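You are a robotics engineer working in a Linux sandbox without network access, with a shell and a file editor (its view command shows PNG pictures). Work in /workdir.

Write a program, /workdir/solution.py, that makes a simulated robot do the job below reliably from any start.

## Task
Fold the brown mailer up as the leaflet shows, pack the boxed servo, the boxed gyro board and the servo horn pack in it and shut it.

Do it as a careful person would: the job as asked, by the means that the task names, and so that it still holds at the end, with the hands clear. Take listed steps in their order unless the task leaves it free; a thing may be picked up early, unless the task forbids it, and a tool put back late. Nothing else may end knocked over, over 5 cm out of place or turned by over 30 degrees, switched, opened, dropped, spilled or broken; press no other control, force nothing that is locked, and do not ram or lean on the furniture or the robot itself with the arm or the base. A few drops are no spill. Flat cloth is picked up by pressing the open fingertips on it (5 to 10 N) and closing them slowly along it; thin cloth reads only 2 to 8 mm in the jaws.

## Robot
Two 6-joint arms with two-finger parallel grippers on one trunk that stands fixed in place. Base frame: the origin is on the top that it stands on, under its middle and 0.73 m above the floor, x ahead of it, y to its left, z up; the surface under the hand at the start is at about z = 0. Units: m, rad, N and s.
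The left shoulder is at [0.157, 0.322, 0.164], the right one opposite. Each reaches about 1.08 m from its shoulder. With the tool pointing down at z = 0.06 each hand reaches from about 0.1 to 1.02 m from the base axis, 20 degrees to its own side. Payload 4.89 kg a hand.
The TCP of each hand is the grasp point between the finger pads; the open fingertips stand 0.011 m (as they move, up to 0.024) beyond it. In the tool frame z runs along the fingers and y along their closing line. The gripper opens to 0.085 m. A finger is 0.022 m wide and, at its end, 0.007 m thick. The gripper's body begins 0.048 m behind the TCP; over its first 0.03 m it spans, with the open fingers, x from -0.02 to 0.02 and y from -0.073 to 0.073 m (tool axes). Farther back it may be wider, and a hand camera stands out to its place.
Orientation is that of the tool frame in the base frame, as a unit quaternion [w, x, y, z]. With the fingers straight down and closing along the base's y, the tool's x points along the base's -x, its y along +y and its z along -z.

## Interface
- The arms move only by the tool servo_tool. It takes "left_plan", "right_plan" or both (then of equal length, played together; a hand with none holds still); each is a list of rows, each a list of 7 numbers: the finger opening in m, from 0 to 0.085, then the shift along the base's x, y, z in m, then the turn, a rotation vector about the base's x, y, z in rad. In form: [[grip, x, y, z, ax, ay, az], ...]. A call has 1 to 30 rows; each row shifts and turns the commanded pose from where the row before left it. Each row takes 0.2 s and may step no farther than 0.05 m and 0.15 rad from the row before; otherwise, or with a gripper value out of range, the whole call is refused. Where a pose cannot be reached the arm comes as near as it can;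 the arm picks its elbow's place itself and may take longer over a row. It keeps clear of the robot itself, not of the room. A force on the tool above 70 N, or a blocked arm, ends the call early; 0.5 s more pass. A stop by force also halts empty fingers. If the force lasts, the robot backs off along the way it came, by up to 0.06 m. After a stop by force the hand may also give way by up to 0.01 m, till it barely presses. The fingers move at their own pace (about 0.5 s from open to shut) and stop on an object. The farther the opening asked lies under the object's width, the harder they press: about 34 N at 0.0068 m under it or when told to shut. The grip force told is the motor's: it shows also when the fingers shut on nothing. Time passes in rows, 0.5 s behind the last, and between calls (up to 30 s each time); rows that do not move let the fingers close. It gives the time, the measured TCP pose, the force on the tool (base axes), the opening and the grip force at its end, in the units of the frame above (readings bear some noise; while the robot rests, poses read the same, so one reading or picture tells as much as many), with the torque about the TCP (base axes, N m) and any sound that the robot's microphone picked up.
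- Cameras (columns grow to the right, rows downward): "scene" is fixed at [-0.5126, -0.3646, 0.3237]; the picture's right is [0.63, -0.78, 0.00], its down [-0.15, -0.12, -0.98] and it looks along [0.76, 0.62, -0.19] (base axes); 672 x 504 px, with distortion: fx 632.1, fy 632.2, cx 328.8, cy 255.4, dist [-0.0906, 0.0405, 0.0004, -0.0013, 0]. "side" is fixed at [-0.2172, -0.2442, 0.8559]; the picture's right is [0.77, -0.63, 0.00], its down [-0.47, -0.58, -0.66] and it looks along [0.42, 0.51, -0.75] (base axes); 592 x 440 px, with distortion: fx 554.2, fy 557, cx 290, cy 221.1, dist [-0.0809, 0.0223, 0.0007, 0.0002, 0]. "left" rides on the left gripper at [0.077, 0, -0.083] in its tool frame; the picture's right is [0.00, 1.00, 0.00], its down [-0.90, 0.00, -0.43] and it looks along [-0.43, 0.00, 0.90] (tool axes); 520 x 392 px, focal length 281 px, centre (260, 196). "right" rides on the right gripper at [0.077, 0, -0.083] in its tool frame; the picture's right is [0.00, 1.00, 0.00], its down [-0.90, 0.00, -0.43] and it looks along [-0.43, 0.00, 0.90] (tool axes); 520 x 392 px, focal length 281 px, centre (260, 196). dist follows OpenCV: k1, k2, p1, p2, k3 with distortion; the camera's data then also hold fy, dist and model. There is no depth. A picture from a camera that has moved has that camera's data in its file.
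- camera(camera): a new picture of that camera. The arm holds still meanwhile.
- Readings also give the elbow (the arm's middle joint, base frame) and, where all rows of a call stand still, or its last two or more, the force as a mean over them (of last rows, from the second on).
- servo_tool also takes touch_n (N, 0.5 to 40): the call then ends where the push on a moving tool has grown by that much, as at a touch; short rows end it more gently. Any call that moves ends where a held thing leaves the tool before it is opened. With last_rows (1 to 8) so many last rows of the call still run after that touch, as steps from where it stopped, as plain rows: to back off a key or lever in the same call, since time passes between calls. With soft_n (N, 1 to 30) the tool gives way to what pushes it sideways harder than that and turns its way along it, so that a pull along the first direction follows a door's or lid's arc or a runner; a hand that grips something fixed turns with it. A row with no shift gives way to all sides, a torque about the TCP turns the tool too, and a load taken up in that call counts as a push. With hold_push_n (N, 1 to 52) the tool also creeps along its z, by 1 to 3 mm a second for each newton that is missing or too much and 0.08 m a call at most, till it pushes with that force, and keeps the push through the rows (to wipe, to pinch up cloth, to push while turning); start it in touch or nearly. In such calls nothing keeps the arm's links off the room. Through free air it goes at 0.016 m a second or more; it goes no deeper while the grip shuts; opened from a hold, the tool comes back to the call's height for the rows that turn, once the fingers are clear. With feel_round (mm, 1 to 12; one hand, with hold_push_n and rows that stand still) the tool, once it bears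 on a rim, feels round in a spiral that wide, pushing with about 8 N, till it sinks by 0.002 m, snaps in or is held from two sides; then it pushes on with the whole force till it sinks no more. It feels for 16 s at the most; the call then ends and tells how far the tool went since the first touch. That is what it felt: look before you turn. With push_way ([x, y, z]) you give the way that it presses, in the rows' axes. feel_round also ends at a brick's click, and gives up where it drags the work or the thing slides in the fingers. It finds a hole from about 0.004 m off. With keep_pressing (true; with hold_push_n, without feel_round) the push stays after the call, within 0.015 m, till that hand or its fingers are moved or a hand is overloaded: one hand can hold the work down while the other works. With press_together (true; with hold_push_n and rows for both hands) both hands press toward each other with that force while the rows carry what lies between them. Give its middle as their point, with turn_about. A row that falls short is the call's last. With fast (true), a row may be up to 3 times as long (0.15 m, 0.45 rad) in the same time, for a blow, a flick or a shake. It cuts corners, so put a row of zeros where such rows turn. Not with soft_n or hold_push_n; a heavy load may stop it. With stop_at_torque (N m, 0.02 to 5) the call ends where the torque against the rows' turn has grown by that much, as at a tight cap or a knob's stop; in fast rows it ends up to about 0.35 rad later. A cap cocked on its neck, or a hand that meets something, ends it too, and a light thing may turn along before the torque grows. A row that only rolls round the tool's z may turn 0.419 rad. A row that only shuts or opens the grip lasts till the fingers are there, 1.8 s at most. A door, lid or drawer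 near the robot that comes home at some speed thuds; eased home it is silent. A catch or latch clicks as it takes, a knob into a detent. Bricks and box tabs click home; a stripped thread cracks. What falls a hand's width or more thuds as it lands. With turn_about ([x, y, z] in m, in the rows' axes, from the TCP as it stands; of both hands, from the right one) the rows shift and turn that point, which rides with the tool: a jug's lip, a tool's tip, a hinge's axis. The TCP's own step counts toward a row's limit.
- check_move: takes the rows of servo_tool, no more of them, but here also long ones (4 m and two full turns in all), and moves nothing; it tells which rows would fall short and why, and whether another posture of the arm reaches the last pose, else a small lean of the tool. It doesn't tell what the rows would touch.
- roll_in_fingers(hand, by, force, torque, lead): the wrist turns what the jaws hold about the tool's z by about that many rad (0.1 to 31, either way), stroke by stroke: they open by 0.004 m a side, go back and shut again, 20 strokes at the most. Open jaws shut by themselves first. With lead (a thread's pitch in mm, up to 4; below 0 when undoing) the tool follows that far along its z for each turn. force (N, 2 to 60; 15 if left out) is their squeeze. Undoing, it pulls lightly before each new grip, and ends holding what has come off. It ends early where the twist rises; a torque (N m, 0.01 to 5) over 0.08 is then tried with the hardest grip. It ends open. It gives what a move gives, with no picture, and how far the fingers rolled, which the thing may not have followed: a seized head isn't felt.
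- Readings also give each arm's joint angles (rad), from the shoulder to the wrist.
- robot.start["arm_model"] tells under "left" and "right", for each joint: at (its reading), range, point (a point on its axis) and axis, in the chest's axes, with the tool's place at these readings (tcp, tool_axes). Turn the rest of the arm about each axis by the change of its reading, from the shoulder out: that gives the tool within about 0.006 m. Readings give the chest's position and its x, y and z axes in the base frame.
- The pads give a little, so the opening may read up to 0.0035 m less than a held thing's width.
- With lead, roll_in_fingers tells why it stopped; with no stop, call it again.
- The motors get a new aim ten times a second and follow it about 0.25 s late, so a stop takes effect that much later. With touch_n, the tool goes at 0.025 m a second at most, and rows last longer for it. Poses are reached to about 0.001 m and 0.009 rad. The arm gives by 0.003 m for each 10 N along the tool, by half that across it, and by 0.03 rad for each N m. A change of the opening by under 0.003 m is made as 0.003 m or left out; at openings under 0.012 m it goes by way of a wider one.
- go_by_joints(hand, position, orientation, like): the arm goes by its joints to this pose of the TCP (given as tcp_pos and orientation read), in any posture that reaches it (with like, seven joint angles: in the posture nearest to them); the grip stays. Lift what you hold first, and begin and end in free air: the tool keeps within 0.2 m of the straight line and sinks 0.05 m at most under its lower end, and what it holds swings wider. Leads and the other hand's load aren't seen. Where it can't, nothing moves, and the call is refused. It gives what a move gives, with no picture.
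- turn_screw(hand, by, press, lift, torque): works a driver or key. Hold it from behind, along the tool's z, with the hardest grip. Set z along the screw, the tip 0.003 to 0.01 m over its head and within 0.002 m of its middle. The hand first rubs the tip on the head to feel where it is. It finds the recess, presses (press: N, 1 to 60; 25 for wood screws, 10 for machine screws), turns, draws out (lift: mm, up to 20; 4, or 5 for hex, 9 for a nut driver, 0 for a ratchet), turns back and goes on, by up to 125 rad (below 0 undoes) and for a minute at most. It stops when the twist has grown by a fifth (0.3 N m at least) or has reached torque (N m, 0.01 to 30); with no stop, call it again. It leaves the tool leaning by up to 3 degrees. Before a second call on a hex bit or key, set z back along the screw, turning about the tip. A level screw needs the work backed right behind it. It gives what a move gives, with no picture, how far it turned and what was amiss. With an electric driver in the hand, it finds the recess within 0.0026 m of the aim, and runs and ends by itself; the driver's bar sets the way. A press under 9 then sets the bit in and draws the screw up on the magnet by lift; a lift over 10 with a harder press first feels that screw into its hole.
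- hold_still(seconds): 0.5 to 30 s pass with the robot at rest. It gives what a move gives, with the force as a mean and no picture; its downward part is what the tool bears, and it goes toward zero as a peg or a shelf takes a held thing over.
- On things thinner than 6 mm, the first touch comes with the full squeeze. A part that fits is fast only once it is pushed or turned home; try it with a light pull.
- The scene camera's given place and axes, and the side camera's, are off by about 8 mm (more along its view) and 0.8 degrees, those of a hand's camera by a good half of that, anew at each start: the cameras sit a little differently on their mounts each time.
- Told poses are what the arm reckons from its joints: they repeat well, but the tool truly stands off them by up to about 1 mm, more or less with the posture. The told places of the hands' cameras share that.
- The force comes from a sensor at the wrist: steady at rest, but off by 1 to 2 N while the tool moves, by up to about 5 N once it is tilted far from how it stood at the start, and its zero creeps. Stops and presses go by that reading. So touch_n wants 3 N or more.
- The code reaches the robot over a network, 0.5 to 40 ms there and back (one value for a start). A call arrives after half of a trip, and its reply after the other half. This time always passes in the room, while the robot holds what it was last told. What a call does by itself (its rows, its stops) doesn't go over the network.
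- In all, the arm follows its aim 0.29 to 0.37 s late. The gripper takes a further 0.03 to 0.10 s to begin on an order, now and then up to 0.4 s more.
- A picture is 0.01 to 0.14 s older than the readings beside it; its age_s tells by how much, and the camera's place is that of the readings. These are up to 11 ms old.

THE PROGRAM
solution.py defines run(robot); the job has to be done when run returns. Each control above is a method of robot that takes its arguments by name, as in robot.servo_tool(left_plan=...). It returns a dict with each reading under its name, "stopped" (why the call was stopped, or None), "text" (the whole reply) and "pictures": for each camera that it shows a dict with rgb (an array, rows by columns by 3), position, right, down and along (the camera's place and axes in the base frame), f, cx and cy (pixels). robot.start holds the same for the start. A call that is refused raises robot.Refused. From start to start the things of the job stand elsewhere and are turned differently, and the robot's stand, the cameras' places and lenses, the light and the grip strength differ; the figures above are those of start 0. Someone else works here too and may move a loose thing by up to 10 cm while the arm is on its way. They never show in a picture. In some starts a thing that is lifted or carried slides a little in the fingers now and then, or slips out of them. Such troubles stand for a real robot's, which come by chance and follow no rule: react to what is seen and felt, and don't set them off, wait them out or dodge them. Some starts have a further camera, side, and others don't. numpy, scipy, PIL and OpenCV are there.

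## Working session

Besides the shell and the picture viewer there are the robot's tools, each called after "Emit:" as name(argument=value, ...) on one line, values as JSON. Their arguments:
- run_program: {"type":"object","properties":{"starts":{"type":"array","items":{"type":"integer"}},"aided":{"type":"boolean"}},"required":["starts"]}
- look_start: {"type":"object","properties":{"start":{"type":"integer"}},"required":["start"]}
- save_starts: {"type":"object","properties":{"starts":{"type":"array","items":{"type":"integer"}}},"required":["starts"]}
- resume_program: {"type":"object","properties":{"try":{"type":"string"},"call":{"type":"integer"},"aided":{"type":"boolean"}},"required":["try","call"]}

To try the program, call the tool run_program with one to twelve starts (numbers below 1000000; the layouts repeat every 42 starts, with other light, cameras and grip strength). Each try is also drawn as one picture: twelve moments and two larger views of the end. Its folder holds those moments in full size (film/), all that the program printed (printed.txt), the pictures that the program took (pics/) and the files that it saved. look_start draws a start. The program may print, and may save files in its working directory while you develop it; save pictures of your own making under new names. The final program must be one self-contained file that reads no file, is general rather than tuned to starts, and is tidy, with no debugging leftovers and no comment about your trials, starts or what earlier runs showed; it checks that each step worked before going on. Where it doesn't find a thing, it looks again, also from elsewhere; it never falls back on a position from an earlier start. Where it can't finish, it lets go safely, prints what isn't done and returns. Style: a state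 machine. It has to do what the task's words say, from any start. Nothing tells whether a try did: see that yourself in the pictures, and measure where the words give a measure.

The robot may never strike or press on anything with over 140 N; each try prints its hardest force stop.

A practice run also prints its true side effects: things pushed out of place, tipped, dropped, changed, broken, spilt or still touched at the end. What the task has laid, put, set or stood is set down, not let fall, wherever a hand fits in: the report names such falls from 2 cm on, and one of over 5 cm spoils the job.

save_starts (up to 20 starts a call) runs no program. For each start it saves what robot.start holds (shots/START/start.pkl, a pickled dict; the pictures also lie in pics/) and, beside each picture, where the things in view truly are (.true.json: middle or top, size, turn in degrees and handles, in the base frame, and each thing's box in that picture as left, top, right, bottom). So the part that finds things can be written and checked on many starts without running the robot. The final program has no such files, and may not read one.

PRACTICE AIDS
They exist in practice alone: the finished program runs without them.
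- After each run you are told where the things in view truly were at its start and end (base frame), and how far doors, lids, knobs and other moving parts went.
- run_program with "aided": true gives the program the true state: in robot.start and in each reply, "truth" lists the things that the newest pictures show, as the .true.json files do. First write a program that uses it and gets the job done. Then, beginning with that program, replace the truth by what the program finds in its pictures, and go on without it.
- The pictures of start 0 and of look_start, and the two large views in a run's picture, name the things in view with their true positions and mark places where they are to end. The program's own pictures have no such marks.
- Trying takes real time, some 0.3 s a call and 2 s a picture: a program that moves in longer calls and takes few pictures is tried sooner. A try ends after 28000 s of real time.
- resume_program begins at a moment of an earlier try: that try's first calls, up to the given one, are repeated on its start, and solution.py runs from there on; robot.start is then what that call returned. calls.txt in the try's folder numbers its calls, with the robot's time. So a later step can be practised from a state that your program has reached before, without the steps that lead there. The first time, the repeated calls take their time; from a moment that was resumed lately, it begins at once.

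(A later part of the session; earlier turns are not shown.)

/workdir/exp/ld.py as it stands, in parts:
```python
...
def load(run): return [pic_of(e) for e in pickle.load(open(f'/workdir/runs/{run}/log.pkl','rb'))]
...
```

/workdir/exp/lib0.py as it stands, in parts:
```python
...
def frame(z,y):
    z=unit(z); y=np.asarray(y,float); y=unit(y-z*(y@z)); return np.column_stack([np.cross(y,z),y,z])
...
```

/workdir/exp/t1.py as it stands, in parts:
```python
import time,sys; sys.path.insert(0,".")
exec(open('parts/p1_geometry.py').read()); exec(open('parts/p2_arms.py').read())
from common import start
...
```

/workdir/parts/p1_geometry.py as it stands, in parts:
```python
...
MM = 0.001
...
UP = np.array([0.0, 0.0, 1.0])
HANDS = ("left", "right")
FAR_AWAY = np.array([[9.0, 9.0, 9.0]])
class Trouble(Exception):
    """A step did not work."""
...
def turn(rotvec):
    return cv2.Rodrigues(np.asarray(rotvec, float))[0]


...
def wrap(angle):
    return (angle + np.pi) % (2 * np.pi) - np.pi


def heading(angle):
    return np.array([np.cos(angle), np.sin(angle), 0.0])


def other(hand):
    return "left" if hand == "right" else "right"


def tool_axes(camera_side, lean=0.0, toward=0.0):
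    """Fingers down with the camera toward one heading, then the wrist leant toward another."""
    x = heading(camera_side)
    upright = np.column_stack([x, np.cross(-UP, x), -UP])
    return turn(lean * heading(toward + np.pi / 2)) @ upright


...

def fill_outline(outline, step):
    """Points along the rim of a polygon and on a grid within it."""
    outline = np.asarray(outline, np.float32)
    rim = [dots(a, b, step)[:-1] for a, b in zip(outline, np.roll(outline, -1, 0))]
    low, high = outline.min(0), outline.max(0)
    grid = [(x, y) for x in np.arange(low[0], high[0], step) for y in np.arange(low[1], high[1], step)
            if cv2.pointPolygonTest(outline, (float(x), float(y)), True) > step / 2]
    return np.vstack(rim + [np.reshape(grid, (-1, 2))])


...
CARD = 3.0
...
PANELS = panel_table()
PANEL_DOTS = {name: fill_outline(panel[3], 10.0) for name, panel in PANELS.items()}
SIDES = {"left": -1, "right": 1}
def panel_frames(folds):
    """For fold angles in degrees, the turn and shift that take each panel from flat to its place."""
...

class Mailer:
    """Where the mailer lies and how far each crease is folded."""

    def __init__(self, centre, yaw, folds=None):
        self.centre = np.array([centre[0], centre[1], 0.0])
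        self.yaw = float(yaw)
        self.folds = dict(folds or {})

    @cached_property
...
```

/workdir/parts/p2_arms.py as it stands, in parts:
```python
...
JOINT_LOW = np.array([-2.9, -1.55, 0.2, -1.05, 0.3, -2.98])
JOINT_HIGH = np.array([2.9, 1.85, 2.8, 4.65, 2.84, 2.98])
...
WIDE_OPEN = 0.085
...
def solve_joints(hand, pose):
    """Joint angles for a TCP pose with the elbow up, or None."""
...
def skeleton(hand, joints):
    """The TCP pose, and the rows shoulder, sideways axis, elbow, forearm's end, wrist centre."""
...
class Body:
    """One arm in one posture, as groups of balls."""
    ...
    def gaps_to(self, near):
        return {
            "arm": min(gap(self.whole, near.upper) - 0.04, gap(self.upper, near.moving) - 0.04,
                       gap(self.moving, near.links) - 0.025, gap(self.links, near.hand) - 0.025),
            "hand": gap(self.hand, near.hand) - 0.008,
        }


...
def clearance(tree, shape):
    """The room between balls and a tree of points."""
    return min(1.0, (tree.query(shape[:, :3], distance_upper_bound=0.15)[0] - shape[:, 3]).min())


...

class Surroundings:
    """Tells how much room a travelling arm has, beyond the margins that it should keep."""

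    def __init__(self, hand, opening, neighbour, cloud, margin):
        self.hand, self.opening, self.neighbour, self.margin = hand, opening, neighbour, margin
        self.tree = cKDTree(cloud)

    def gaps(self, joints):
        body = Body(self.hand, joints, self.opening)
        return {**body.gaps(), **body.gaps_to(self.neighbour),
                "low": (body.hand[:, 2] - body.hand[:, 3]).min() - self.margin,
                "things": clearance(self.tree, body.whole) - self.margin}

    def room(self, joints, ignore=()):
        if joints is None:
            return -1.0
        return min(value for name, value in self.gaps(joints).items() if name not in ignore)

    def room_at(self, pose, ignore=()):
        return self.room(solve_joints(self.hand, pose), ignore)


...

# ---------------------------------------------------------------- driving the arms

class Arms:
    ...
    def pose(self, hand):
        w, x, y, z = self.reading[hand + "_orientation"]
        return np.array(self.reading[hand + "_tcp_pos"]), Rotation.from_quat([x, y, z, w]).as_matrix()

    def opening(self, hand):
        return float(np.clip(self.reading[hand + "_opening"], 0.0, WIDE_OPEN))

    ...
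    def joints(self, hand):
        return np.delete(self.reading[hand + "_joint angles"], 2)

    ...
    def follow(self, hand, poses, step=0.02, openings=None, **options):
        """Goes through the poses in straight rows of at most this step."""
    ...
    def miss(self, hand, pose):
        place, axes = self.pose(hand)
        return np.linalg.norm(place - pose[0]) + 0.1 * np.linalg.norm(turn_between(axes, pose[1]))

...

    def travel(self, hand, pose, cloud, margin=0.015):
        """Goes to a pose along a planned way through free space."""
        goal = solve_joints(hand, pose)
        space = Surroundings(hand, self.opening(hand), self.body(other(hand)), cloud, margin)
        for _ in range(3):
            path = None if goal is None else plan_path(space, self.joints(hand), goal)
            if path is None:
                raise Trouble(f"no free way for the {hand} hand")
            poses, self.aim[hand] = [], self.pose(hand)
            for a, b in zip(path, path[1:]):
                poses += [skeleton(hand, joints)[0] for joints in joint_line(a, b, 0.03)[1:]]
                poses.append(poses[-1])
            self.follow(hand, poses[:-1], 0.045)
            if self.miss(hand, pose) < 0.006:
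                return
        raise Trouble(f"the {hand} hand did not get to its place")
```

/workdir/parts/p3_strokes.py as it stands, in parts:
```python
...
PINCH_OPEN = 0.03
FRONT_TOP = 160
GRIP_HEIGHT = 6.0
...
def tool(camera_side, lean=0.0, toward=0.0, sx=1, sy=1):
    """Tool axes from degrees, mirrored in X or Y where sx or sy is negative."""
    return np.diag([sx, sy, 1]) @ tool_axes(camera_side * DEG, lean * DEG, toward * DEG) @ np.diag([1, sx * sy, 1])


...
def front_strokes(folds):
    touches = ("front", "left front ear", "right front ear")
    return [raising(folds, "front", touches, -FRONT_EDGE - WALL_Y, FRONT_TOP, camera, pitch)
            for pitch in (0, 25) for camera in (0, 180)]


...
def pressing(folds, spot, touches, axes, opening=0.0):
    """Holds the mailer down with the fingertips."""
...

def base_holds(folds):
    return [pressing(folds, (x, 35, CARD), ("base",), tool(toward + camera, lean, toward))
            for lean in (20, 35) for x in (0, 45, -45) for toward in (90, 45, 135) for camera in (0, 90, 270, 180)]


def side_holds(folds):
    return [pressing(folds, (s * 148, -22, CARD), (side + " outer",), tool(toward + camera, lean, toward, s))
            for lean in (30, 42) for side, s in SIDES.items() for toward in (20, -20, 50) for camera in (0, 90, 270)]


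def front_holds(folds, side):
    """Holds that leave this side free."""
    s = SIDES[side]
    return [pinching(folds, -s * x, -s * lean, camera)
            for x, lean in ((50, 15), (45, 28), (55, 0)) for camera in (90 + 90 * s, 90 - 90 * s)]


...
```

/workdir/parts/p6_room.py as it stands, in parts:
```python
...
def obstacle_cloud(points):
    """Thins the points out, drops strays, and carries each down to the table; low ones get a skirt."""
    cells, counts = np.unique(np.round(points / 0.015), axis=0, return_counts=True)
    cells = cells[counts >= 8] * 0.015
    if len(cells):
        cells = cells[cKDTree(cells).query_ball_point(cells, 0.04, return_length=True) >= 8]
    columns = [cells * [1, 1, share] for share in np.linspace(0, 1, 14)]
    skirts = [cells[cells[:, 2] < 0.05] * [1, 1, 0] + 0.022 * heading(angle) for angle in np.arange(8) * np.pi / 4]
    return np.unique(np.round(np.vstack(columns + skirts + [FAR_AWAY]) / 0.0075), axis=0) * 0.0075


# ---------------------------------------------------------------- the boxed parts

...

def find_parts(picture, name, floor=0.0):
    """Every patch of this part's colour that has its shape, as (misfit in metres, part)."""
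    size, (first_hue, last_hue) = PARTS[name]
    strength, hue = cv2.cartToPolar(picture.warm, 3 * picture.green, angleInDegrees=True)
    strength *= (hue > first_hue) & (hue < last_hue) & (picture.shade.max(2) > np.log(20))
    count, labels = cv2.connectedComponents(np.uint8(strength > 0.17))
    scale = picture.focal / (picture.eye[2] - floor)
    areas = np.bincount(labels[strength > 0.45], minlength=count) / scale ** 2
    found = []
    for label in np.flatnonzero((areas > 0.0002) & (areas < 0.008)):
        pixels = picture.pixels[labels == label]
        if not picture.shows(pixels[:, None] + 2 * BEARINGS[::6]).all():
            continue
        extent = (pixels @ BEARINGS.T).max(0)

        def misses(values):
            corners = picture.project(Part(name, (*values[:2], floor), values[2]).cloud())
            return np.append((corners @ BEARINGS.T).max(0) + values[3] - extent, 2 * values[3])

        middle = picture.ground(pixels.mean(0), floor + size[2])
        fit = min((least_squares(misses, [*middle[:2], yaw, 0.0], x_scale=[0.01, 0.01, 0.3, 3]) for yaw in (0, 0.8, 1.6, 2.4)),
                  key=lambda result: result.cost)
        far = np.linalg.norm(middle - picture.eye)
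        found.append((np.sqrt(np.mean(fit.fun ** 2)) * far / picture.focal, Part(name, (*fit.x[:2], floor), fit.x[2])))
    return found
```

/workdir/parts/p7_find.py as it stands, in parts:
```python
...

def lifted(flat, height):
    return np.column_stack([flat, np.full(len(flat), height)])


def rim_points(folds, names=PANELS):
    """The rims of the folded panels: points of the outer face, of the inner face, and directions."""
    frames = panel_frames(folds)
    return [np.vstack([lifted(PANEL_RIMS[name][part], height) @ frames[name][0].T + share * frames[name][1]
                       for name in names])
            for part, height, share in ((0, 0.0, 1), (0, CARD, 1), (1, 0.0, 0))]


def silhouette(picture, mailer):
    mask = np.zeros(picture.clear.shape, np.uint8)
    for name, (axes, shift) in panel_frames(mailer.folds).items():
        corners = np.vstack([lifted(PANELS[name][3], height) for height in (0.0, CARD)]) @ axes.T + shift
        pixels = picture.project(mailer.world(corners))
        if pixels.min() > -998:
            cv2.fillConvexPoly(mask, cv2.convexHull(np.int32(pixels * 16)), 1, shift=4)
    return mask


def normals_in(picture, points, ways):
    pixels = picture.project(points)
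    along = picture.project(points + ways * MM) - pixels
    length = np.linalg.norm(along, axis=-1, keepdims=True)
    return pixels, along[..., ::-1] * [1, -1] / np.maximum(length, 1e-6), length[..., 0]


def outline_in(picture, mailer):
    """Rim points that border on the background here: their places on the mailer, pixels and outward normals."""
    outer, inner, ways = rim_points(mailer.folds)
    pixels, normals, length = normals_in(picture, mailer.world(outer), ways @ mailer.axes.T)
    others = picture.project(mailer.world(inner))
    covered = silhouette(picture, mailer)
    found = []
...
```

View /workdir/v/layouts.png

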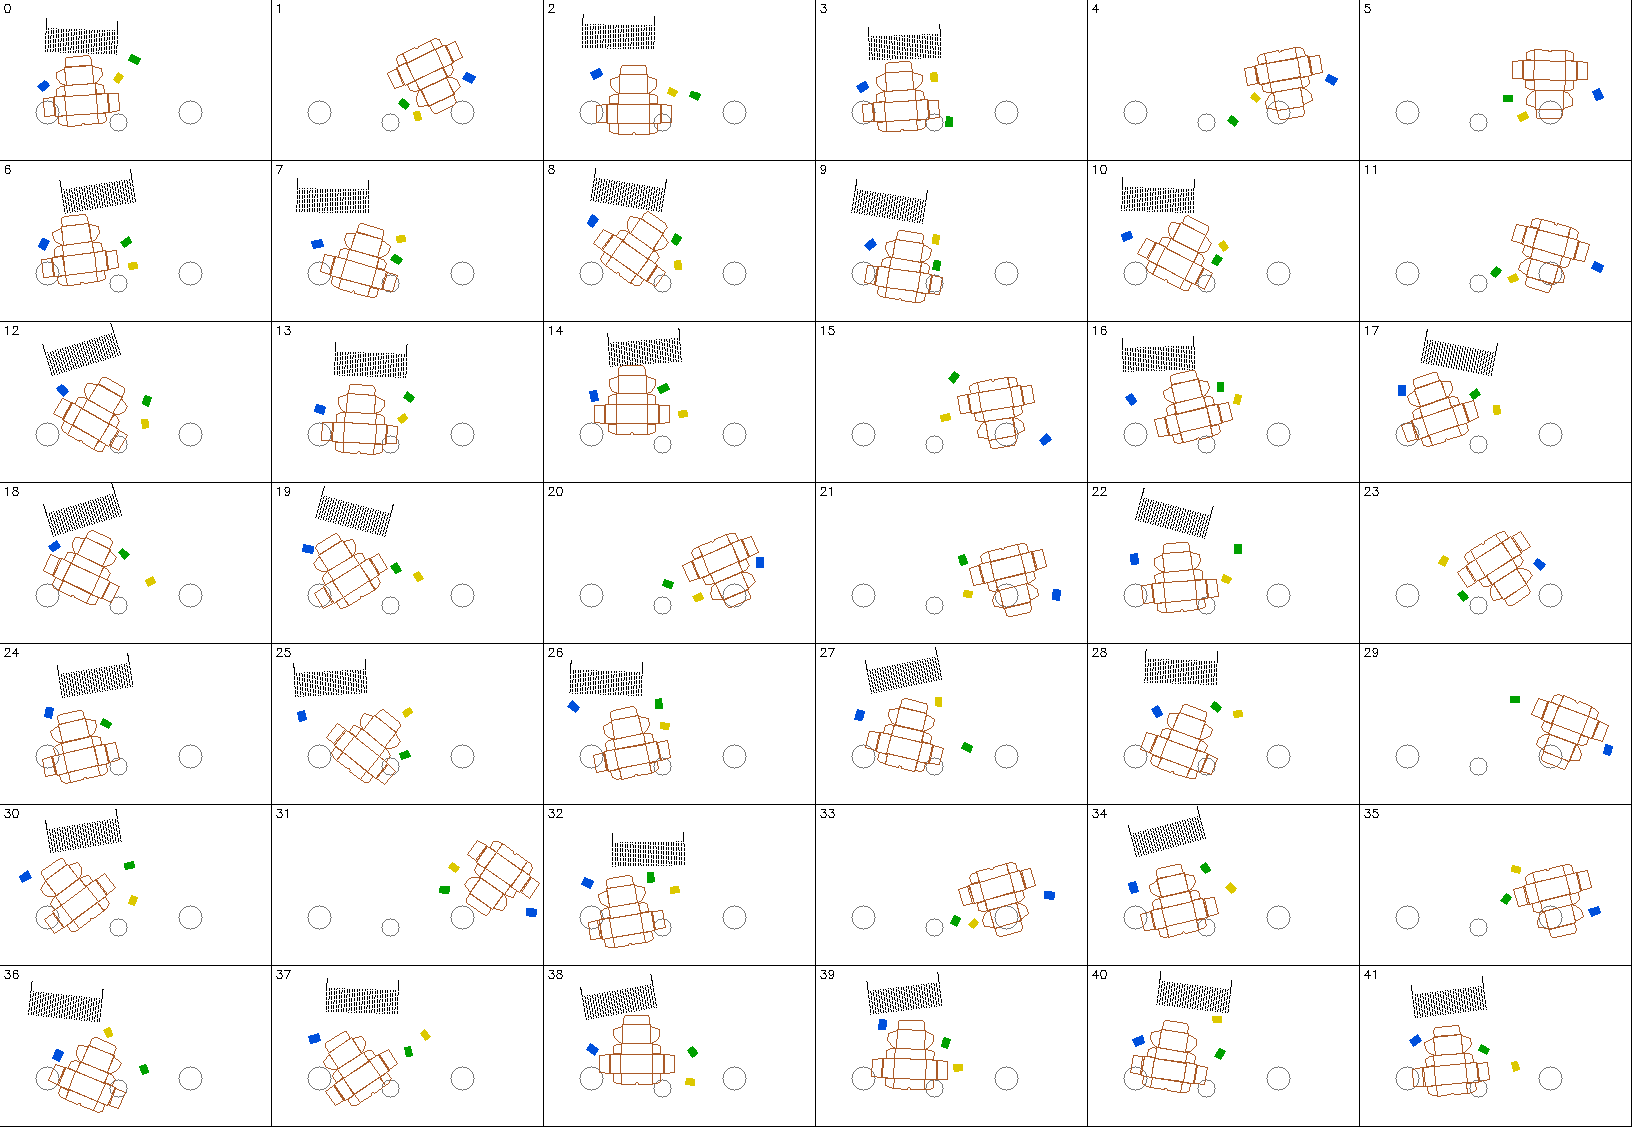

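```bash
cd /workdir && ls runs/040_start23; grep -l click runs/*/printed.txt; for r in $(grep -l click runs/*/printed.txt | tail -3); do echo == $r; cut -c1-210 $r | tail -32; done; ls /tmp/fm_*.pkl
```

```text
calls.txt
film
film.png
left_left.png
left_scene.png
left_side.png
pics
printed.txt
s0_left.png
s0_scene.png
s0_side.png
s10_left.png
s10_scene.png
s10_side.png
s12_left.png
s12_scene.png
s12_side.png
s14_left.png
s14_scene.png
s14_side.png
s16_left.png
s16_scene.png
s16_side.png
s18_left.png
s18_scene.png
s18_side.png
s20_left.png
s20_scene.png
s20_side.png
s3_left.png
s3_scene.png
s3_side.png
s5_left.png
s5_scene.png
s5_side.png
s7_left.png
s7_scene.png
s7_side.png
s8_left.png
s8_scene.png
s8_side.png
solution.py
runs/035_start23/printed.txt
runs/036_start23/printed.txt
runs/039_start23/printed.txt
== runs/035_start23/printed.txt
SEE  ([0.278, -0.089, 0.002], -100.0) 0 back=86.1 front=90.0 LBE=89.5 LFE=89.5 LI=109.2 LO=89.9 LT=69.5 lid=2.0
  w0.013 l tip [-90.2  -3.2  18.5] F [0.  0.5 0.4] Fo [ 0.6 -0.2  0.6] w 0.0133 t 474.9 
SEE  ([0.278, -0.089, 0.002], -100.0) 0 back=86.1 LBE=89.5 LFE=89.5 LI=109.1 LO=89.9 LT=69.5
  w0.009 l tip [-90.4  -3.2  18.6] F [-0.3  0.1  0.2] Fo [ 0.7 -0.1  0.5] w 0.0092 t 476.2 
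SEE  ([0.278, -0.089, 0.002], -100.0) 0 back=86.1 LBE=89.6 LFE=89.6 LI=108.6 LO=89.9 LT=71.5
  w0.006 l tip [-90.5  -3.2  18.5] F [-0.1  0.3  0. ] Fo [0.8 0.  0.4] w 0.0092 t 477.8 
SEE  ([0.278, -0.089, 0.002], -100.0) 0 back=86.1 LBE=89.5 LFE=89.6 LI=108.6 LO=90.0 LT=71.5
  w0.0 l tip [-90.5  -3.2  18.5] F [-0.4  0.1  0.1] Fo [0.9 0.1 0.5] w 0.0092 t 479.1 
SEE  ([0.278, -0.089, 0.002], -100.0) 0 back=86.1 LBE=89.5 LFE=89.6 LI=108.6 LO=90.0 LT=71.5
  w0.03 l tip [-90.5  -3.3  19.2] F [-0.1 -0.1  0.1] Fo [0.4 0.2 0.3] w 0.0304 t 480.9 
SEE  ([0.278, -0.089, 0.002], -100.0) 0 back=86.1 LBE=89.5 LFE=89.5 LI=102.4 LO=89.7 LT=76.8
  touch l tip [-88.2   0.1  66.4] F [-0.3  0.   1.3] Fo [ 1.  -0.1 -0.1] w 0.0 t 486.4 ['heard: click, click', "stopped in row 4 (left hand): the force on the tool changed by as much as was asked; the commanded
SEE  ([0.278, -0.089, 0.002], -100.0) 0 back=87.8 LBE=89.5 LFE=89.5 LI=97.9 LO=89.6 LT=81.3
  down 0 l tip [-88.2   0.1  66.3] F [-0.5 -0.2  3.7] Fo [ 0.8  0.  -0.1] w 0.0 t 487.3 
SEE  ([0.278, -0.089, 0.002], -100.0) 0 back=88.0 LBE=89.5 LFE=89.5 LI=97.9 LO=89.6 LT=81.3
  down 1 l tip [-88.    0.1  66.1] F [-0.7 -1.2  8.2] Fo [ 0.9  0.2 -0.4] w 0.0 t 488.3 
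SEE  ([0.278, -0.089, 0.002], -100.0) 0 back=88.0 LBE=89.5 LFE=89.5 LI=97.9 LO=89.8 LT=81.3
  down 2 l tip [-88.2   0.2  66. ] F [ 0.3 -1.9 10.1] Fo [ 1.8 -0.5  1.3] w 0.0 t 489.2 
SEE  ([0.278, -0.089, 0.002], -100.0) 0 back=88.0 LBE=89.5 LFE=89.5 LI=97.8 LO=89.6 LT=81.5
  down 3 l tip [-87.6   0.1  65.9] F [-0.  -2.2 14. ] Fo [ 0.4  0.5 -0.2] w 0.0 t 490.2 
SEE  ([0.278, -0.089, 0.002], -100.0) 0 back=88.0 LBE=89.6 LFE=89.6 LI=97.4 LO=89.9 LT=82.4
  down 4 l tip [-87.8   0.1  65.4] F [ 0.2 -3.5 18.1] Fo [ 0.6  0.2 -0.2] w 0.0 t 491.1 
SEE  ([0.278, -0.089, 0.002], -100.0) 0 back=88.1 LBE=89.6 LFE=89.6 LI=93.2 LO=89.8 LT=87.2
  down 5 l tip [-87.4   0.2  65. ] F [ 0.3 -4.2 20.9] Fo [ 0.7  0.5 -0.2] w 0.0 t 492.1 
SEE  ([0.278, -0.089, 0.002], -100.0) 0 back=88.1 LBE=89.6 LFE=89.6 LI=88.9 LO=89.8 LT=91.5
  up l tip [-88.   -0.2  87.7] F [-0.3  0.5 -0.1] Fo [ 0.8 -0.1 -0.2] w 0.0 t 494.3 
SEE  ([0.278, -0.089, 0.002], -100.0) 0 back=88.1 LBE=89.5 LFE=89.5 LI=88.9 LO=89.6 LT=90.4
== runs/036_start23/printed.txt
SEE  ([0.278, -0.089, 0.002], -100.0) 0 back=85.6 front=90.0 LBE=92.2 LFE=93.4 LI=10.7 LO=90.5 LT=83.7 lid=2.2 RBE=-13.6
  shut 3 l tip [-72.8  -3.7  38.4] F [-0.7  0.3  3.2] Fo [ 1.   0.5 -0.1] w 0.0445 t 450.7 
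SEE  ([0.278, -0.089, 0.002], -100.0) 0 back=85.9 LFE=93.4 LI=28.0 LO=90.4 LT=98.4 RBE=-13.6
  shut 5 l tip [-77.9  -3.3  20.4] F [-1.7  0.8  3.5] Fo [ 2.8 -0.4  0.5] w 0.0341 t 453.1 
SEE  ([0.278, -0.089, 0.002], -100.0) 0 back=86.1 LFE=92.8 LI=51.4 LO=90.4 LT=98.8 RBE=-13.6
  shut 7 l tip [-82.5  -3.1  17.7] F [ 0.9 -1.4 12.7] Fo [ 4.6 -0.9  0.6] w 0.0252 t 455.0 
SEE  ([0.278, -0.09, 0.002], -100.0) 0 back=86.1 LFE=89.5 LI=64.0 LO=89.1 LT=97.3 RBE=-13.6
  shut 9 l tip [-86.1  -3.   17.7] F [ 1.1 -1.1 18.9] Fo [0.9 0.1 0.1] w 0.02 t 456.1 
SEE  ([0.279, -0.088, 0.002], -100.0) 0 back=86.1 LFE=89.5 LI=85.9 LO=89.0 LT=81.8
  w0.0 l tip [-90.   -2.9  17.1] F [-3.8  0.2 18.2] Fo [0.  0.3 0.3] w 0.0096 t 457.7 
SEE  ([0.278, -0.089, 0.002], -100.0) 0 back=86.1 LFE=89.6 LI=110.5 LO=90.1 LT=69.6 RBE=-13.6
  w0.03 l tip [-90.4  -3.1  17.8] F [ 0.3  0.2 -0.2] Fo [0.1 0.1 0.8] w 0.0304 t 460.1 
SEE  ([0.279, -0.089, 0.002], -100.0) 0 back=86.0 LFE=89.5 LI=100.6 LO=89.7 LT=78.6 RBE=-13.6
  up l tip [-89.2  -3.3  86.5] F [ 0.   0.  -0.6] Fo [0.8 0.  0.8] w 0.0 t 463.1 
SEE  ([0.279, -0.089, 0.002], -100.0) 0 back=86.0 LFE=89.5 LI=99.9 LO=89.6 LT=79.3 RBE=-13.6
  touch l tip [-87.8   0.6  66.7] F [-0.1  0.1  1.6] Fo [ 1.2 -0.2  0.6] w 0.0 t 466.3 ['heard: click, click', "stopped in row 7 (left hand): the force on the tool changed by as much as was asked; the commanded
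SEE  ([0.279, -0.089, 0.002], -100.0) 0 back=87.8 LFE=89.5 LI=98.8 LO=89.6 LT=80.5 RBE=-13.6
  pressed l tip [-86.5   0.8  64.4] F [ 0.  -4.9 21.5] Fo [ 0.7 -0.1  0.3] w 0.0 t 468.6 
SEE  ([0.279, -0.089, 0.002], -100.0) 0 back=88.0 LFE=89.8 LI=86.1 LO=90.2 LT=94.3
  up l tip [-88.2   0.2  87.3] F [-0.1  0.4 -0.6] Fo [ 0.6 -0.2  0.1] w 0.0 t 470.8 
SEE  ([0.279, -0.089, 0.002], -100.0) 0 back=88.0 LFE=89.5 LI=86.2 LO=89.6 LT=93.2
== runs/039_start23/printed.txt
  down 3 r tip [90.4 -2.4 12.8] F [ 6.  -1.5 15.8] Fo [-2.3 -0.6  0.3] w 0.0092 11.0 t 636.8 
SEE  ([0.279, 0.09, 0.002], -80.0) 0 back=89.2 RFE=89.8 RI=100.4 RO=90.2 RT=80.0
  open r tip [90.8 -2.6 13.2] F [ 1.1 -1.2  0. ] Fo [-0.2  0.  -0.2] w 0.0296 0.0 t 639.2 
SEE  ([0.279, 0.089, 0.002], -80.0) 0 back=89.2 RFE=89.5 RI=99.5 RO=89.6 RT=79.8
  touch r tip [87.7 -0.3 66.8] F [ 1.  -0.7  0.9] Fo [-0.4 -0.3  0. ] w 0.0 34.8 t 644.4 ["stopped in row 3 (right hand): the force on the tool changed by as much as was asked; the commanded pose now lies on th
SEE  ([0.279, 0.089, 0.002], -80.0) 0 LBE=89.5 RFE=89.5 RI=99.5 RO=89.6 RT=79.8
  pressed r tip [86.5 -0.1 65. ] F [ 0.9 -3.5 17.9] Fo [-0.4  0.3 -0.1] w 0.0 34.2 t 646.8 
SEE  ([0.279, 0.089, 0.002], -80.0) 0 LBE=89.5 RFE=90.0 RI=90.1 RO=90.4 RT=90.3
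SEE  ([0.279, 0.089, 0.002], -80.0) 0 front=90.0 LFE=89.5 LI=86.4 LO=89.6 LT=92.9 RFE=89.6 RI=90.1 RO=89.6 RT=89.3
  fold 5 r tip [127.1  69.7 118.7] F [ 4.   0.9 -1.8] Fo [-2.1 -1.4 -0.1] w 0.0501 0.0 t 660.5 
SEE  ([0.278, 0.089, 0.003], -81.0) 1 back=91.2 lid=6.8 RW=13.1
  fold 12 r tip [ 95.5  47.5 119.1] F [ 4.6  0.1 -2.2] Fo [-2.6 -0.7 -0.1] w 0.0504 0.0 t 662.7 
SEE  ([0.279, 0.09, 0.003], -80.0) 2 back=91.2 lid=4.6 RW=76.3
  fold 17 r tip [ 69.8  41.3 118.8] F [ 4.4 -0.9 -2. ] Fo [-2.1  0.2  0. ] w 0.0364 0.4 t 664.7 
SEE  ([0.279, 0.09, 0.002], -80.0) 1 lid=2.9 RW=124.3
  fold None r tip [ 57.4  49.  119. ] F [ 4.  -1.3 -2.4] Fo [-2.   0.1  0.1] w 0.02 0.9 t 666.2 
SEE  ([0.279, 0.091, 0.002], -79.0) 0 back=90.2 RW=149.4
SEE left ([0.279, 0.09, 0.002], -80.0) 0 back=89.9 front=89.9 LFE=89.5 LI=86.6 LO=89.6 LT=92.8 RFE=89.5 RT=89.1 RW=87.9
carry left 0.091
  hold l tip [ -0.2 -56.5  35.7] F [-0.1 -0.4  0.2] Fo [ 0.9 -1.1 -0.2] w 0.0029 37.8 t 706.1 
SEE carried ([0.299, 0.0, 0.002], -90.0) 0 front=90.2 LFE=89.5 LI=86.6 LO=89.6 LT=92.7 RFE=89.5 RI=90.3 RT=89.1 RW=87.8
fit 20 left (0, 4)
  hold r tip [ 55.4 -56.1  36. ] F [ 0.8 -0.9  0.3] Fo [ 0.4 -0.  -0.5] w 0.0029 37.1 t 735.8 
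  fold 5 l tip [-127.6   68.7  118.3] F [-2.7  0.8 -0.2] Fo [ 2.4 -2.2  0.3] w 0.0497 0.0 t 744.9 
SEE  ([0.299, 0.0, 0.003], -90.0) 2 back=91.2 LW=15.1 lid=7.3 RW=87.8
  fold 12 l tip [-95.9  46.2 117.6] F [-3.5 -0.9 -0.6] Fo [ 2.7 -1.   0.8] w 0.0501 0.1 t 747.1 
SEE  ([0.3, 0.0, 0.004], -90.0) 2 LW=78.1 lid=4.2 RW=87.8
  fold 17 l tip [-70.   40.1 118.1] F [-2.5 -1.7 -0.7] Fo [ 2.6 -0.9  0.8] w 0.036 0.3 t 749.0 
SEE  ([0.3, -0.001, 0.002], -91.0) 1 LW=122.5 lid=2.8 RW=87.8
  fold None l tip [-58.   48.3 118.3] F [-3.  -1.3 -0.6] Fo [ 3.3 -1.   0.4] w 0.02 0.6 t 751.2 
SEE  ([0.3, -0.001, 0.002], -91.0) 0 LW=149.8 RW=87.8
SEE left ([0.3, 0.0, 0.002], -90.0) 0 back=90.5 front=89.9 LI=86.9 LO=89.6 LT=92.5 LW=88.3 RI=90.5 RO=89.6 RT=88.8 RW=87.8
/tmp/fm_A_front.pkl
/tmp/fm_back.pkl
/tmp/fm_front.pkl
/tmp/fm_left_ears.pkl
/tmp/fm_left_side.pkl
/tmp/fm_left_wing.pkl
/tmp/fm_lid.pkl
```

```bash
cd /workdir && for r in 039 036; do sed -n '/^def run/,$p' runs/${r}_start23/solution.py; done; cut -c1-170 runs/039_start23/printed.txt | head -14; cat > /tmp/st.py <<'E'
import pickle,collections
for w in ('front','back','left_ears','left_side','left_wing','lid'):
    R=pickle.load(open(f'/tmp/fm_{w}.pkl','rb')); ok=[v for v in R.values() if v]
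    for k in range(len(ok[0])):
        print(w,k,len(ok),'strokes',collections.Counter(v[k][2] for v in ok).most_common(),'holds',collections.Counter(v[k][3] for v in ok).most_common(30))
E
python3 /tmp/st.py
```

```text
def run(robot):
    d = Dev(robot, {'left outer': 90, 'left top': 90, 'left inner': 90, 'left back ear': 90}); d.see(cams=('left', 'right', 'side', 'scene')); a = d.arms
    side = h = 'right'; s = 1; O = ('back', side); a.grip = {'left': 0.0, 'right': 0.03}
    def look(tag): d.rep(h, tag); d.see('', (h, 'side'), False, O)
    a.shift(h, 0.003 * UP); a.set_grip(h, 0.007, 3); look('light')
    for k in range(4):
        a.shift(h, -0.003 * UP, 0.001); look(f'down {k}')
    a.set_grip(h, 0.03, 3); look('open')
    a.shift(h, 0.075 * UP); a.set_grip(h, 0.0, 3)
    a.follow(h, [tip_pose(d.m.world([s * 88, 0, 75]), d.m.tool(270), 0.0)], 0.01); a.shift(h, -0.02 * UP, 0.002, touch_n=4); look('touch')
    a.stand(h, 8, hold_push_n=18); look('pressed')
    a.shift(h, 0.06 * UP, 0.01); d.see('', (h, 'side', 'scene'))
    if d.m.folds['right top'] < 80: return
    f = d.m.folds; h = 'right'; st = wing_strokes(f, 'right')[0]; O = ('wing', 'lid', 'back')
    d.come(h, st); d.folding(h, st, (5, 12, 17), O)
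    a.set_grip('left', 0.03); a.shift('left', 0.07 * UP); d.aside('left'); d.aside('right'); d.carry((0.3, 0), 270)
    f = d.m.folds; h = 'left'; _, st, hold = d.choose(wing_strokes(f, 'left'), front_holds(f, 'left'), [h])
    d.hold(other(h), hold); d.come(h, st); d.folding(h, st, (5, 12, 17), O); d.release(); d.aside('left'); d.aside('right')
def run(robot):
    d = Dev(robot, {'left outer': 39, 'left top': 2, 'left inner': 2, 'left back ear': 92}); d.see(cams=('left', 'right', 'side', 'scene')); a = d.arms; side = 'left'; h = 'left'; O = ('back', 'left')
    a.grip['right'] = 0.0; a.grip[h] = 0.05; f = d.m.folds
    st = roll_strokes(f, side)[0]
    def look(tag): d.rep(h, tag); d.see('', (h, 'side'), False, O)
    for i, j in ((0, 3), (3, 5), (5, 7), (7, 9)):
        d.part(h, st, 'shut', 0.005, sl=slice(i, j)); look(f'shut {j}')
    for w in (0.0, 0.03):
        a.set_grip(h, w, 3); look(f'w{w}')
    a.shift(h, 0.075 * UP); a.set_grip(h, 0.0, 3); look('up')
    a.follow(h, [tip_pose(d.m.world([-88, 0, 75]), d.m.tool(270), 0.0)], 0.01); a.shift(h, -0.02 * UP, 0.002, touch_n=4); look('touch')
    a.stand(h, 8, hold_push_n=20); look('pressed')
    a.shift(h, 0.03 * UP, 0.005); look('up')
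SEE  ([0.279, 0.09, 0.002], -80.0) 0 back=89.1 front=90.0 LFE=89.5 LI=86.4 LO=89.6 LT=93.0 RFE=89.5 RI=109.3 RO=89.9 RT=69.4
  light r tip [90.5 -3.6 19. ] F [ 3.4 -0.7  0.5] Fo [-2.3 -0.6  0.1] w 0.0092 9.5 t 630.5 
SEE  ([0.278, 0.09, 0.002], -80.0) 0 back=89.1 RFE=89.6 RI=110.1 RO=90.0 RT=69.9
  down 0 r tip [90.5 -3.5 18.9] F [ 3.4 -2.5  7.5] Fo [-2.3 -0.6  0.1] w 0.0092 9.1 t 632.1 
SEE  ([0.279, 0.09, 0.002], -80.0) 0 back=89.1 RFE=89.6 RI=109.9 RO=90.0 RT=70.1
  down 1 r tip [90.3 -3.5 17.7] F [ 4.5 -3.7 13.4] Fo [-2.1 -0.4 -0.1] w 0.0096 9.8 t 633.6 ['heard: click, click']
SEE  ([0.279, 0.09, 0.002], -80.0) 0 back=89.1 RFE=89.6 RI=100.4 RO=90.0 RT=80.0
  down 2 r tip [90.2 -2.9 15.5] F [ 5.  -3.6 15.4] Fo [-2.2 -0.2 -0.1] w 0.0092 10.9 t 635.2 
SEE  ([0.279, 0.09, 0.002], -80.0) 0 back=89.1 RFE=89.7 RI=100.4 RO=90.2 RT=80.0
  down 3 r tip [90.4 -2.4 12.8] F [ 6.  -1.5 15.8] Fo [-2.3 -0.6  0.3] w 0.0092 11.0 t 636.8 
SEE  ([0.279, 0.09, 0.002], -80.0) 0 back=89.2 RFE=89.8 RI=100.4 RO=90.2 RT=80.0
  open r tip [90.8 -2.6 13.2] F [ 1.1 -1.2  0. ] Fo [-0.2  0.  -0.2] w 0.0296 0.0 t 639.2 
SEE  ([0.279, 0.089, 0.002], -80.0) 0 back=89.2 RFE=89.5 RI=99.5 RO=89.6 RT=79.8
  touch r tip [87.7 -0.3 66.8] F [ 1.  -0.7  0.9] Fo [-0.4 -0.3  0. ] w 0.0 34.8 t 644.4 ["stopped in row 3 (right hand): the force on the tool changed by as much as was 
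front 0 670 strokes [(0, 477), (2, 148), (3, 38), (1, 7)] holds [(48, 279), (52, 89), (68, 65), (60, 54), (0, 26), (5, 25), (16, 20), (10, 18), (36, 17), (32, 14), (45, 14), (20, 7), (24, 5), (28, 5), (33, 5), (13, 4), (41, 4), (25, 3), (12, 3), (69, 2), (18, 2), (17, 2), (14, 1), (54, 1), (56, 1), (53, 1), (1, 1), (4, 1), (8, 1)]
back 0 331 strokes [(0, 300), (1, 19), (2, 12)] holds [(0, 95), (9, 80), (3, 36), (12, 32), (35, 25), (26, 16), (15, 11), (6, 11), (21, 3), (30, 3), (27, 3), (33, 3), (18, 2), (13, 2), (5, 1), (14, 1), (31, 1), (28, 1), (19, 1), (10, 1), (1, 1), (23, 1), (32, 1)]
left_ears 0 252 strokes [(0, 171), (1, 36), (2, 29), (3, 16)] holds [(0, 190), (4, 49), (1, 8), (2, 5)]
left_ears 1 252 strokes [(0, 145), (2, 55), (1, 52)] holds [(0, 186), (4, 59), (1, 4), (2, 3)]
left_side 0 249 strokes [(0, 212), (1, 37)] holds [(0, 200), (4, 42), (2, 7)]
left_side 1 249 strokes [(0, 241), (1, 8)] holds [(0, 194), (4, 47), (1, 5), (2, 2), (5, 1)]
left_side 2 249 strokes [(0, 222), (1, 14), (2, 10), (4, 2), (5, 1)] holds [(0, 175), (4, 54), (1, 12), (5, 5), (2, 3)]
left_wing 0 344 strokes [(0, 328), (2, 11), (1, 5)] holds [(0, 264), (4, 52), (5, 16), (1, 10), (2, 2)]
lid 0 562 strokes [(0, 262), (1, 205), (2, 57), (3, 38)] holds [(0, 293), (2, 218), (3, 26), (1, 25)]
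lid 1 562 strokes [(1, 255), (0, 227), (2, 52), (3, 28)] holds [(2, 271), (0, 264), (1, 15), (3, 12)]
```

```bash
cd /workdir && for r in $(grep -l 'front_strokes(d.m' runs/*/solution.py); do echo $r $(grep -n '^FRONT_TOP\|radii = ' $r); cut -c1-150 $(dirname $r)/printed.txt | head -34; done | tail -75
```

```text
runs/025_start23/solution.py 310: flat, radii = self.whole[:, :2], self.whole[:, 3:] 637: radii = ([90, 125], [211, 108])
SEE  ([0.271, -0.088, 0.002], 123.0) 0 
fit 20 left (2, 12)
  hold r tip [45.9 34.4  5.8] F [-2.1  5.5 28.6] Fo [-0.6 -0.1  0. ] w 0.0 t 24.0 
  pushed l tip [  -1.1 -131.9    0.2] F [ -1.8 -10.    0.3] Fo [-1.5  6.1 28.9] w 0.0504 t 40.7 
  felt [-0.3 -0.6  0.1]
  walked l tip [  -0.6 -115.5    9. ] F [ -1.5 -10.    0.7] Fo [-1.8  8.3 29.8] w 0.0504 t 47.1 
SEE walked ([0.27, -0.09, 0.002], 122.0) 0 front=26.1
  fold 4 l tip [   0.6 -101.2   24. ] F [-1.6 -5.3  0.9] Fo [-1.6  8.2 29.5] w 0.0501 t 48.7 
SEE  ([0.27, -0.09, 0.002], 122.0) 0 front=46.8
  fold None l tip [  0.4 -12.8  23.8] F [  3.3 -15.4   8. ] Fo [-2.3 11.5 30.2] w 0.052 t 54.0 
SEE  ([0.262, -0.099, 0.002], 117.0) 0 front=146.8 LFE=-26.7 RFE=-26.7
  STOP in back l tip [ -0.1 -27.2  24. ] F [-0.5  0.9  2.2] Fo [-2.2 11.2 30.3] w 0.0508 t 61.9 ['stopped in row 4 (left hand): the held thing left th
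SEE left ([0.262, -0.099, 0.002], 117.0) 0 front=86.9 LFE=-15.1 RFE=-15.1
carry right 0.051
  hold r tip [  0.  -56.6  36. ] F [0.  0.4 0. ] Fo [-0.4 -0.3 -0.4] w 0.0029 t 80.6 
SEE carried ([0.199, -0.049, 0.002], -140.0) 0 front=86.9 LFE=-15.1 RFE=-15.1
fit 20 right (0, 3)
  hold l tip [-148.1  -21.7    7.1] F [ 6.6 -6.6 33.8] Fo [-0.3 -0.  -0.2] w 0.0 t 110.2 
  pushed r tip [  1.4 297.6  -0.1] F [3.9 8.5 0.5] Fo [ 4.8 -5.9 33.3] w 0.0504 t 123.7 
  felt [ 0.7 -0.  -0.2]
  walked r tip [ -0.7 284.5   8.4] F [ 2.4  7.1 -0.4] Fo [ 4.1 -6.8 33.7] w 0.0497 t 130.2 
SEE walked ([0.198, -0.046, 0.002], -141.0) 0 back=3.4 front=86.8 LFE=-15.1 lid=4.6
  fold 4 r tip [  0.2 260.8  82.7] F [ 0.1  2.1 -2.1] Fo [ 4.3 -5.9 33.2] w 0.0501 t 133.3 
SEE  ([0.197, -0.046, 0.002], -141.0) 0 back=15.8 flap=4.4 front=86.8 LFE=-15.1 lid=13.5
  fold 16 r tip [  0.   82.3 207.1] F [ 0.4  1.5 -0.5] Fo [ 4.1 -5.7 32.8] w 0.0501 t 141.9 
SEE  ([0.197, -0.046, 0.002], -141.0) 0 back=76.8 flap=4.1 front=86.8 LFE=-15.1 lid=11.0
  fold 24 r tip [-0.2  3.4 85.2] F [-0.4  1.2  0.4] Fo [ 3.8 -5.6 33.1] w 0.0501 t 147.3 
SEE  ([0.197, -0.046, 0.002], -141.0) 0 back=122.8 front=86.8 LFE=-15.1 lid=5.6
  fold None r tip [ -1.2 -30.7  54.7] F [-0.1  7.5  3.8] Fo [ 5.7 -5.6 33. ] w 0.0504 t 150.1 
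SEE  ([0.192, -0.042, 0.002], -144.0) 0 back=141.5 front=86.8 LBE=-8.8 LFE=-15.1 lid=14.7
SEE left ([0.192, -0.042, 0.002], -144.0) 0 back=83.1 front=86.7 LBE=-4.5 LFE=-15.1 lid=2.5 RFE=-15.1
carry left 0.06
  hold l tip [ -0.  -56.4  36.7] F [0.5 0.5 0.4] Fo [ 0.2 -0.2  0. ] w 0.0029 t 178.1 
SEE carried ([0.279, -0.049, 0.002], -100.0) 0 back=77.8 front=86.9 LFE=-15.0 RBE=-4.5 RFE=-15.0
```

```bash
cd /workdir && python3 - <<'E'
import re
p='parts/p1_geometry.py'; s=open(p).read()
s=s.replace('''def fill_outline(outline, step):''','''def lifted(flat, height):
    return np.column_stack([flat, np.full(len(flat), height)])


def thinned(points, step):
    return np.unique(np.round(points / step), axis=0) * step


class Placed:
    """A thing that lies on the table, with a frame of its own."""

    def __init__(self, centre, yaw):
        self.centre = np.array([centre[0], centre[1], 0.0])
        self.yaw = float(yaw)

    @cached_property
    def axes(self):
        return turn(self.yaw * UP)

    def world(self, points):
        return self.centre + np.asarray(points, float) @ self.axes.T * MM

    def local(self, points):
        return (np.asarray(points, float) - self.centre) @ self.axes / MM

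    def place(self, pose):
        """A pose of its own frame, in the base frame."""
        return self.centre + self.axes @ pose[0], self.axes @ pose[1]

    def apart(self, another):
        """How far it lies from another place, with a turn counted as the way of a point 17 cm out."""
        return np.hypot(np.linalg.norm(self.centre - another.centre), 0.17 * wrap(self.yaw - another.yaw))


def fill_outline(outline, step):''')
i=s.index('class Mailer:')
s=s[:i]+'''def card_dots(folds, without=()):
    """Points all over the folded panels, in the mailer's frame."""
    frames = panel_frames(folds)
    return np.vstack([lifted(flat, CARD / 2) @ frames[name][0].T + frames[name][1]
                      for name, flat in PANEL_DOTS.items() if name not in without])


class Mailer(Placed):
    """Where the mailer lies and how far each crease is folded."""

    def __init__(self, centre, yaw, folds=None):
        super().__init__(centre, yaw)
        self.folds = {name: 0.0 for name in PANELS} | dict(folds or {})

    def cloud(self):
        return self.world(card_dots(self.folds))


# ---------------------------------------------------------------- the boxed parts

# Each part's size in mm, and its range of hues in degrees (warm is 0, green 90).
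PARTS = {
    "servo horn pack": ((50, 36, 17), (33, 66)),
    "boxed gyro board": ((54, 38, 17), (70, 135)),
    "boxed servo": ((58, 42, 20), (150, 220)),
}
BOX_CORNERS = np.array([(x, y, z) for x in np.linspace(-0.5, 0.5, 5) for y in np.linspace(-0.5, 0.5, 4) for z in (0.0, 1.0)])


class Part(Placed):
    """A boxed part that lies with its length along its own X, at some height above the table."""

    def __init__(self, name, centre, yaw, floor=0.0):
        super().__init__(centre, yaw)
        self.name, self.floor = name, floor
        self.size = np.array(PARTS[name][0], float)

    def cloud(self):
        return self.world(BOX_CORNERS * self.size) + self.floor * UP
'''
open(p,'w').write(s)

p='parts/p2_arms.py'; s=open(p).read()
i=s.index('class Surroundings:'); j=s.index('# ---------------------------------------------------------------- driving the arms')
s=s[:i]+'''RESTS = {hand: (np.array([0.37, side * 0.6, 0.43]), tool_axes(np.pi)) for hand, side in zip(HANDS, (1, -1))}
RESTING = {hand: Body(hand, solve_joints(hand, pose), WIDE_OPEN) for hand, pose in RESTS.items()}
JOINT_WEIGHT = np.array([0.7, 0.7, 0.55, 0.3, 0.28, 0.1])


class Surroundings:
    """Tells how much room a travelling arm has, beyond the margins that it should keep."""

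    def __init__(self, hand, opening, neighbour, cloud, margin):
        self.hand, self.opening, self.neighbour, self.margin = hand, opening, neighbour, margin
        self.tree = cKDTree(cloud)

    def gaps(self, joints):
        body = Body(self.hand, joints, self.opening)
        return {**body.gaps(), **body.gaps_to(self.neighbour),
                "low": (body.hand[:, 2] - body.hand[:, 3]).min() - self.margin,
                "things": clearance(self.tree, body.whole) - self.margin}

    def room(self, joints):
        return -1.0 if joints is None else min(self.gaps(joints).values())


def line(a, b, weights, step):
    return np.linspace(a, b, int(np.linalg.norm((b - a) * weights) / step) + 2)


def plan_path(gaps, start, goal, weights, low, high, rounds):
    """States that lead from start to goal with no gap shut (two trees grown together), or None."""
    rng = np.random.default_rng(1)
    at_goal = gaps(goal)
    allowed = {name: min(0.0, value - 0.001, at_goal[name] - 0.001) for name, value in gaps(start).items()}

    def clear(state):
        return all(value >= allowed.get(name, 0.0) for name, value in gaps(state).items())

    def free(a, b):
        return all(clear(state) for state in rng.permutation(line(a, b, weights, 0.012)[1:]))

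    def grow(tree, aim, far):
        distances = np.linalg.norm((np.array([node for node, _ in tree]) - aim) * weights, axis=1)
        nearest = int(np.argmin(distances))
        node = tree[nearest][0]
        new = node + min(1.0, far / max(distances[nearest], 1e-6)) * (aim - node)
        if not free(node, new):
            return None
        tree.append((new, nearest))
        return new

    def branch(tree):
        nodes, index = [], len(tree) - 1
        while index is not None:
            node, index = tree[index]
            nodes.append(node)
        return nodes

    if free(start, goal):
        return [start, goal]
    trees = [[(start, None)], [(goal, None)]]
    for count in range(rounds):
        new = grow(trees[count % 2], rng.uniform(low, high), 0.12)
        if new is not None and grow(trees[1 - count % 2], new, np.inf) is not None:
            path = branch(trees[0])[::-1] + branch(trees[1])[1:]
            break
    else:
        return None
    path = [path[0]] + [state for a, b in zip(path, path[1:]) for state in line(a, b, weights, 0.06)[1:]]
    short = [start]
    while len(path) > 1:
        skip = next(k for k in range(len(path) - 1, 0, -1) if k == 1 or free(path[0], path[k]))
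        path = path[skip:]
        short.append(path[0])
    return short


def plan_travel(space, start, goal):
    """TCP poses that take an arm from one posture to another through free space, or None."""
    slack = np.array([0.4, 0.6, 0.6, 0.6, 0.5, 0.6])
    low = np.maximum(np.minimum(start, goal) - slack, JOINT_LOW)
    high = np.minimum(np.maximum(start, goal) + slack, JOINT_HIGH)
    path = plan_path(space.gaps, start, goal, JOINT_WEIGHT, low, high, 2000)
    return path and [skeleton(space.hand, joints)[0]
                     for a, b in zip(path, path[1:]) for joints in (*line(a, b, JOINT_WEIGHT, 0.035)[1:], b)]


'''+s[j:]
i=s.index('    def travel(self')
s=s[:i]+'''    def travel(self, hand, pose, cloud, margin=0.02):
        """Goes to a pose along a planned way through free space; tells whether it got there without a stop."""
        goal = solve_joints(hand, pose)
        space = Surroundings(hand, self.opening(hand), self.body(other(hand)), cloud, margin)
        poses = None if goal is None else plan_travel(space, self.joints(hand), goal)
        if poses is None:
            raise Trouble(f"there is no free way for the {hand} hand")
        self.aim[hand] = self.pose(hand)
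        return self.follow(hand, poses, 0.048) and self.miss(hand, pose) < 0.006
'''
open(p,'w').write(s)

p='parts/p3_strokes.py'; s=open(p).read()
s=s.replace('FRONT_TOP = 160','FRONT_TOP = 146')
i=s.index('def base_holds'); j=s.index('def front_holds')
s=s[:i]+'''def base_holds(folds):
    return [pressing(folds, (s * x, 35, CARD), ("base",), tool(camera, lean, toward, s))
            for x, camera, lean, toward in ((45, 90, 35, 90), (45, 45, 35, 45), (0, 135, 20, 45)) for s in SIDES.values()]


def side_holds(folds):
    return [pressing(folds, (s * 148, -22, CARD), (side + " outer",), tool(camera, lean, toward, s))
            for camera, lean, toward in ((20, 30, 20), (-20, 30, -20), (50, 30, 50), (320, 42, 50))
            for side, s in SIDES.items()]


'''+s[j:]
s=s.replace('''            for pitch in (0, 25) for camera in (0, 180)]''','''            for camera, pitch in ((0, 0), (0, 25), (180, 0), (180, 25))]''')
open(p,'w').write(s)

p='parts/p6_room.py'; s=open(p).read()
i=s.index('# ---------------------------------------------------------------- the boxed parts')
s=s[:i]+'''# ---------------------------------------------------------------- finding the parts

BEARINGS = np.array([heading(angle)[:2] for angle in np.arange(24) * np.pi / 12])


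'''+s[s.index('def find_parts'):]
s=s.replace('Part(name, (*values[:2], floor), values[2])','Part(name, values[:2], values[2], floor)').replace('Part(name, (*fit.x[:2], floor), fit.x[2])','Part(name, fit.x[:2], fit.x[2], floor)').replace('floor + size[2])','floor + size[2] * MM)')
s=s.replace("return np.unique(np.round(np.vstack(columns + skirts + [FAR_AWAY]) / 0.0075), axis=0) * 0.0075","return thinned(np.vstack(columns + skirts + [FAR_AWAY]), 0.0075)")
open(p,'w').write(s)
p='parts/p7_find.py'; s=open(p).read()
s=s.replace('''def lifted(flat, height):
    return np.column_stack([flat, np.full(len(flat), height)])


''','')
open(p,'w').write(s)
E
grep -n "def pinching" -A8 parts/p3_strokes.py | head -3
```

```text
343:def pinching(folds, x, lean, camera):
344-    """Holds the mailer by its front wall."""
345-    stroke = Stroke(folds, ("front",), kind="pinch")
```

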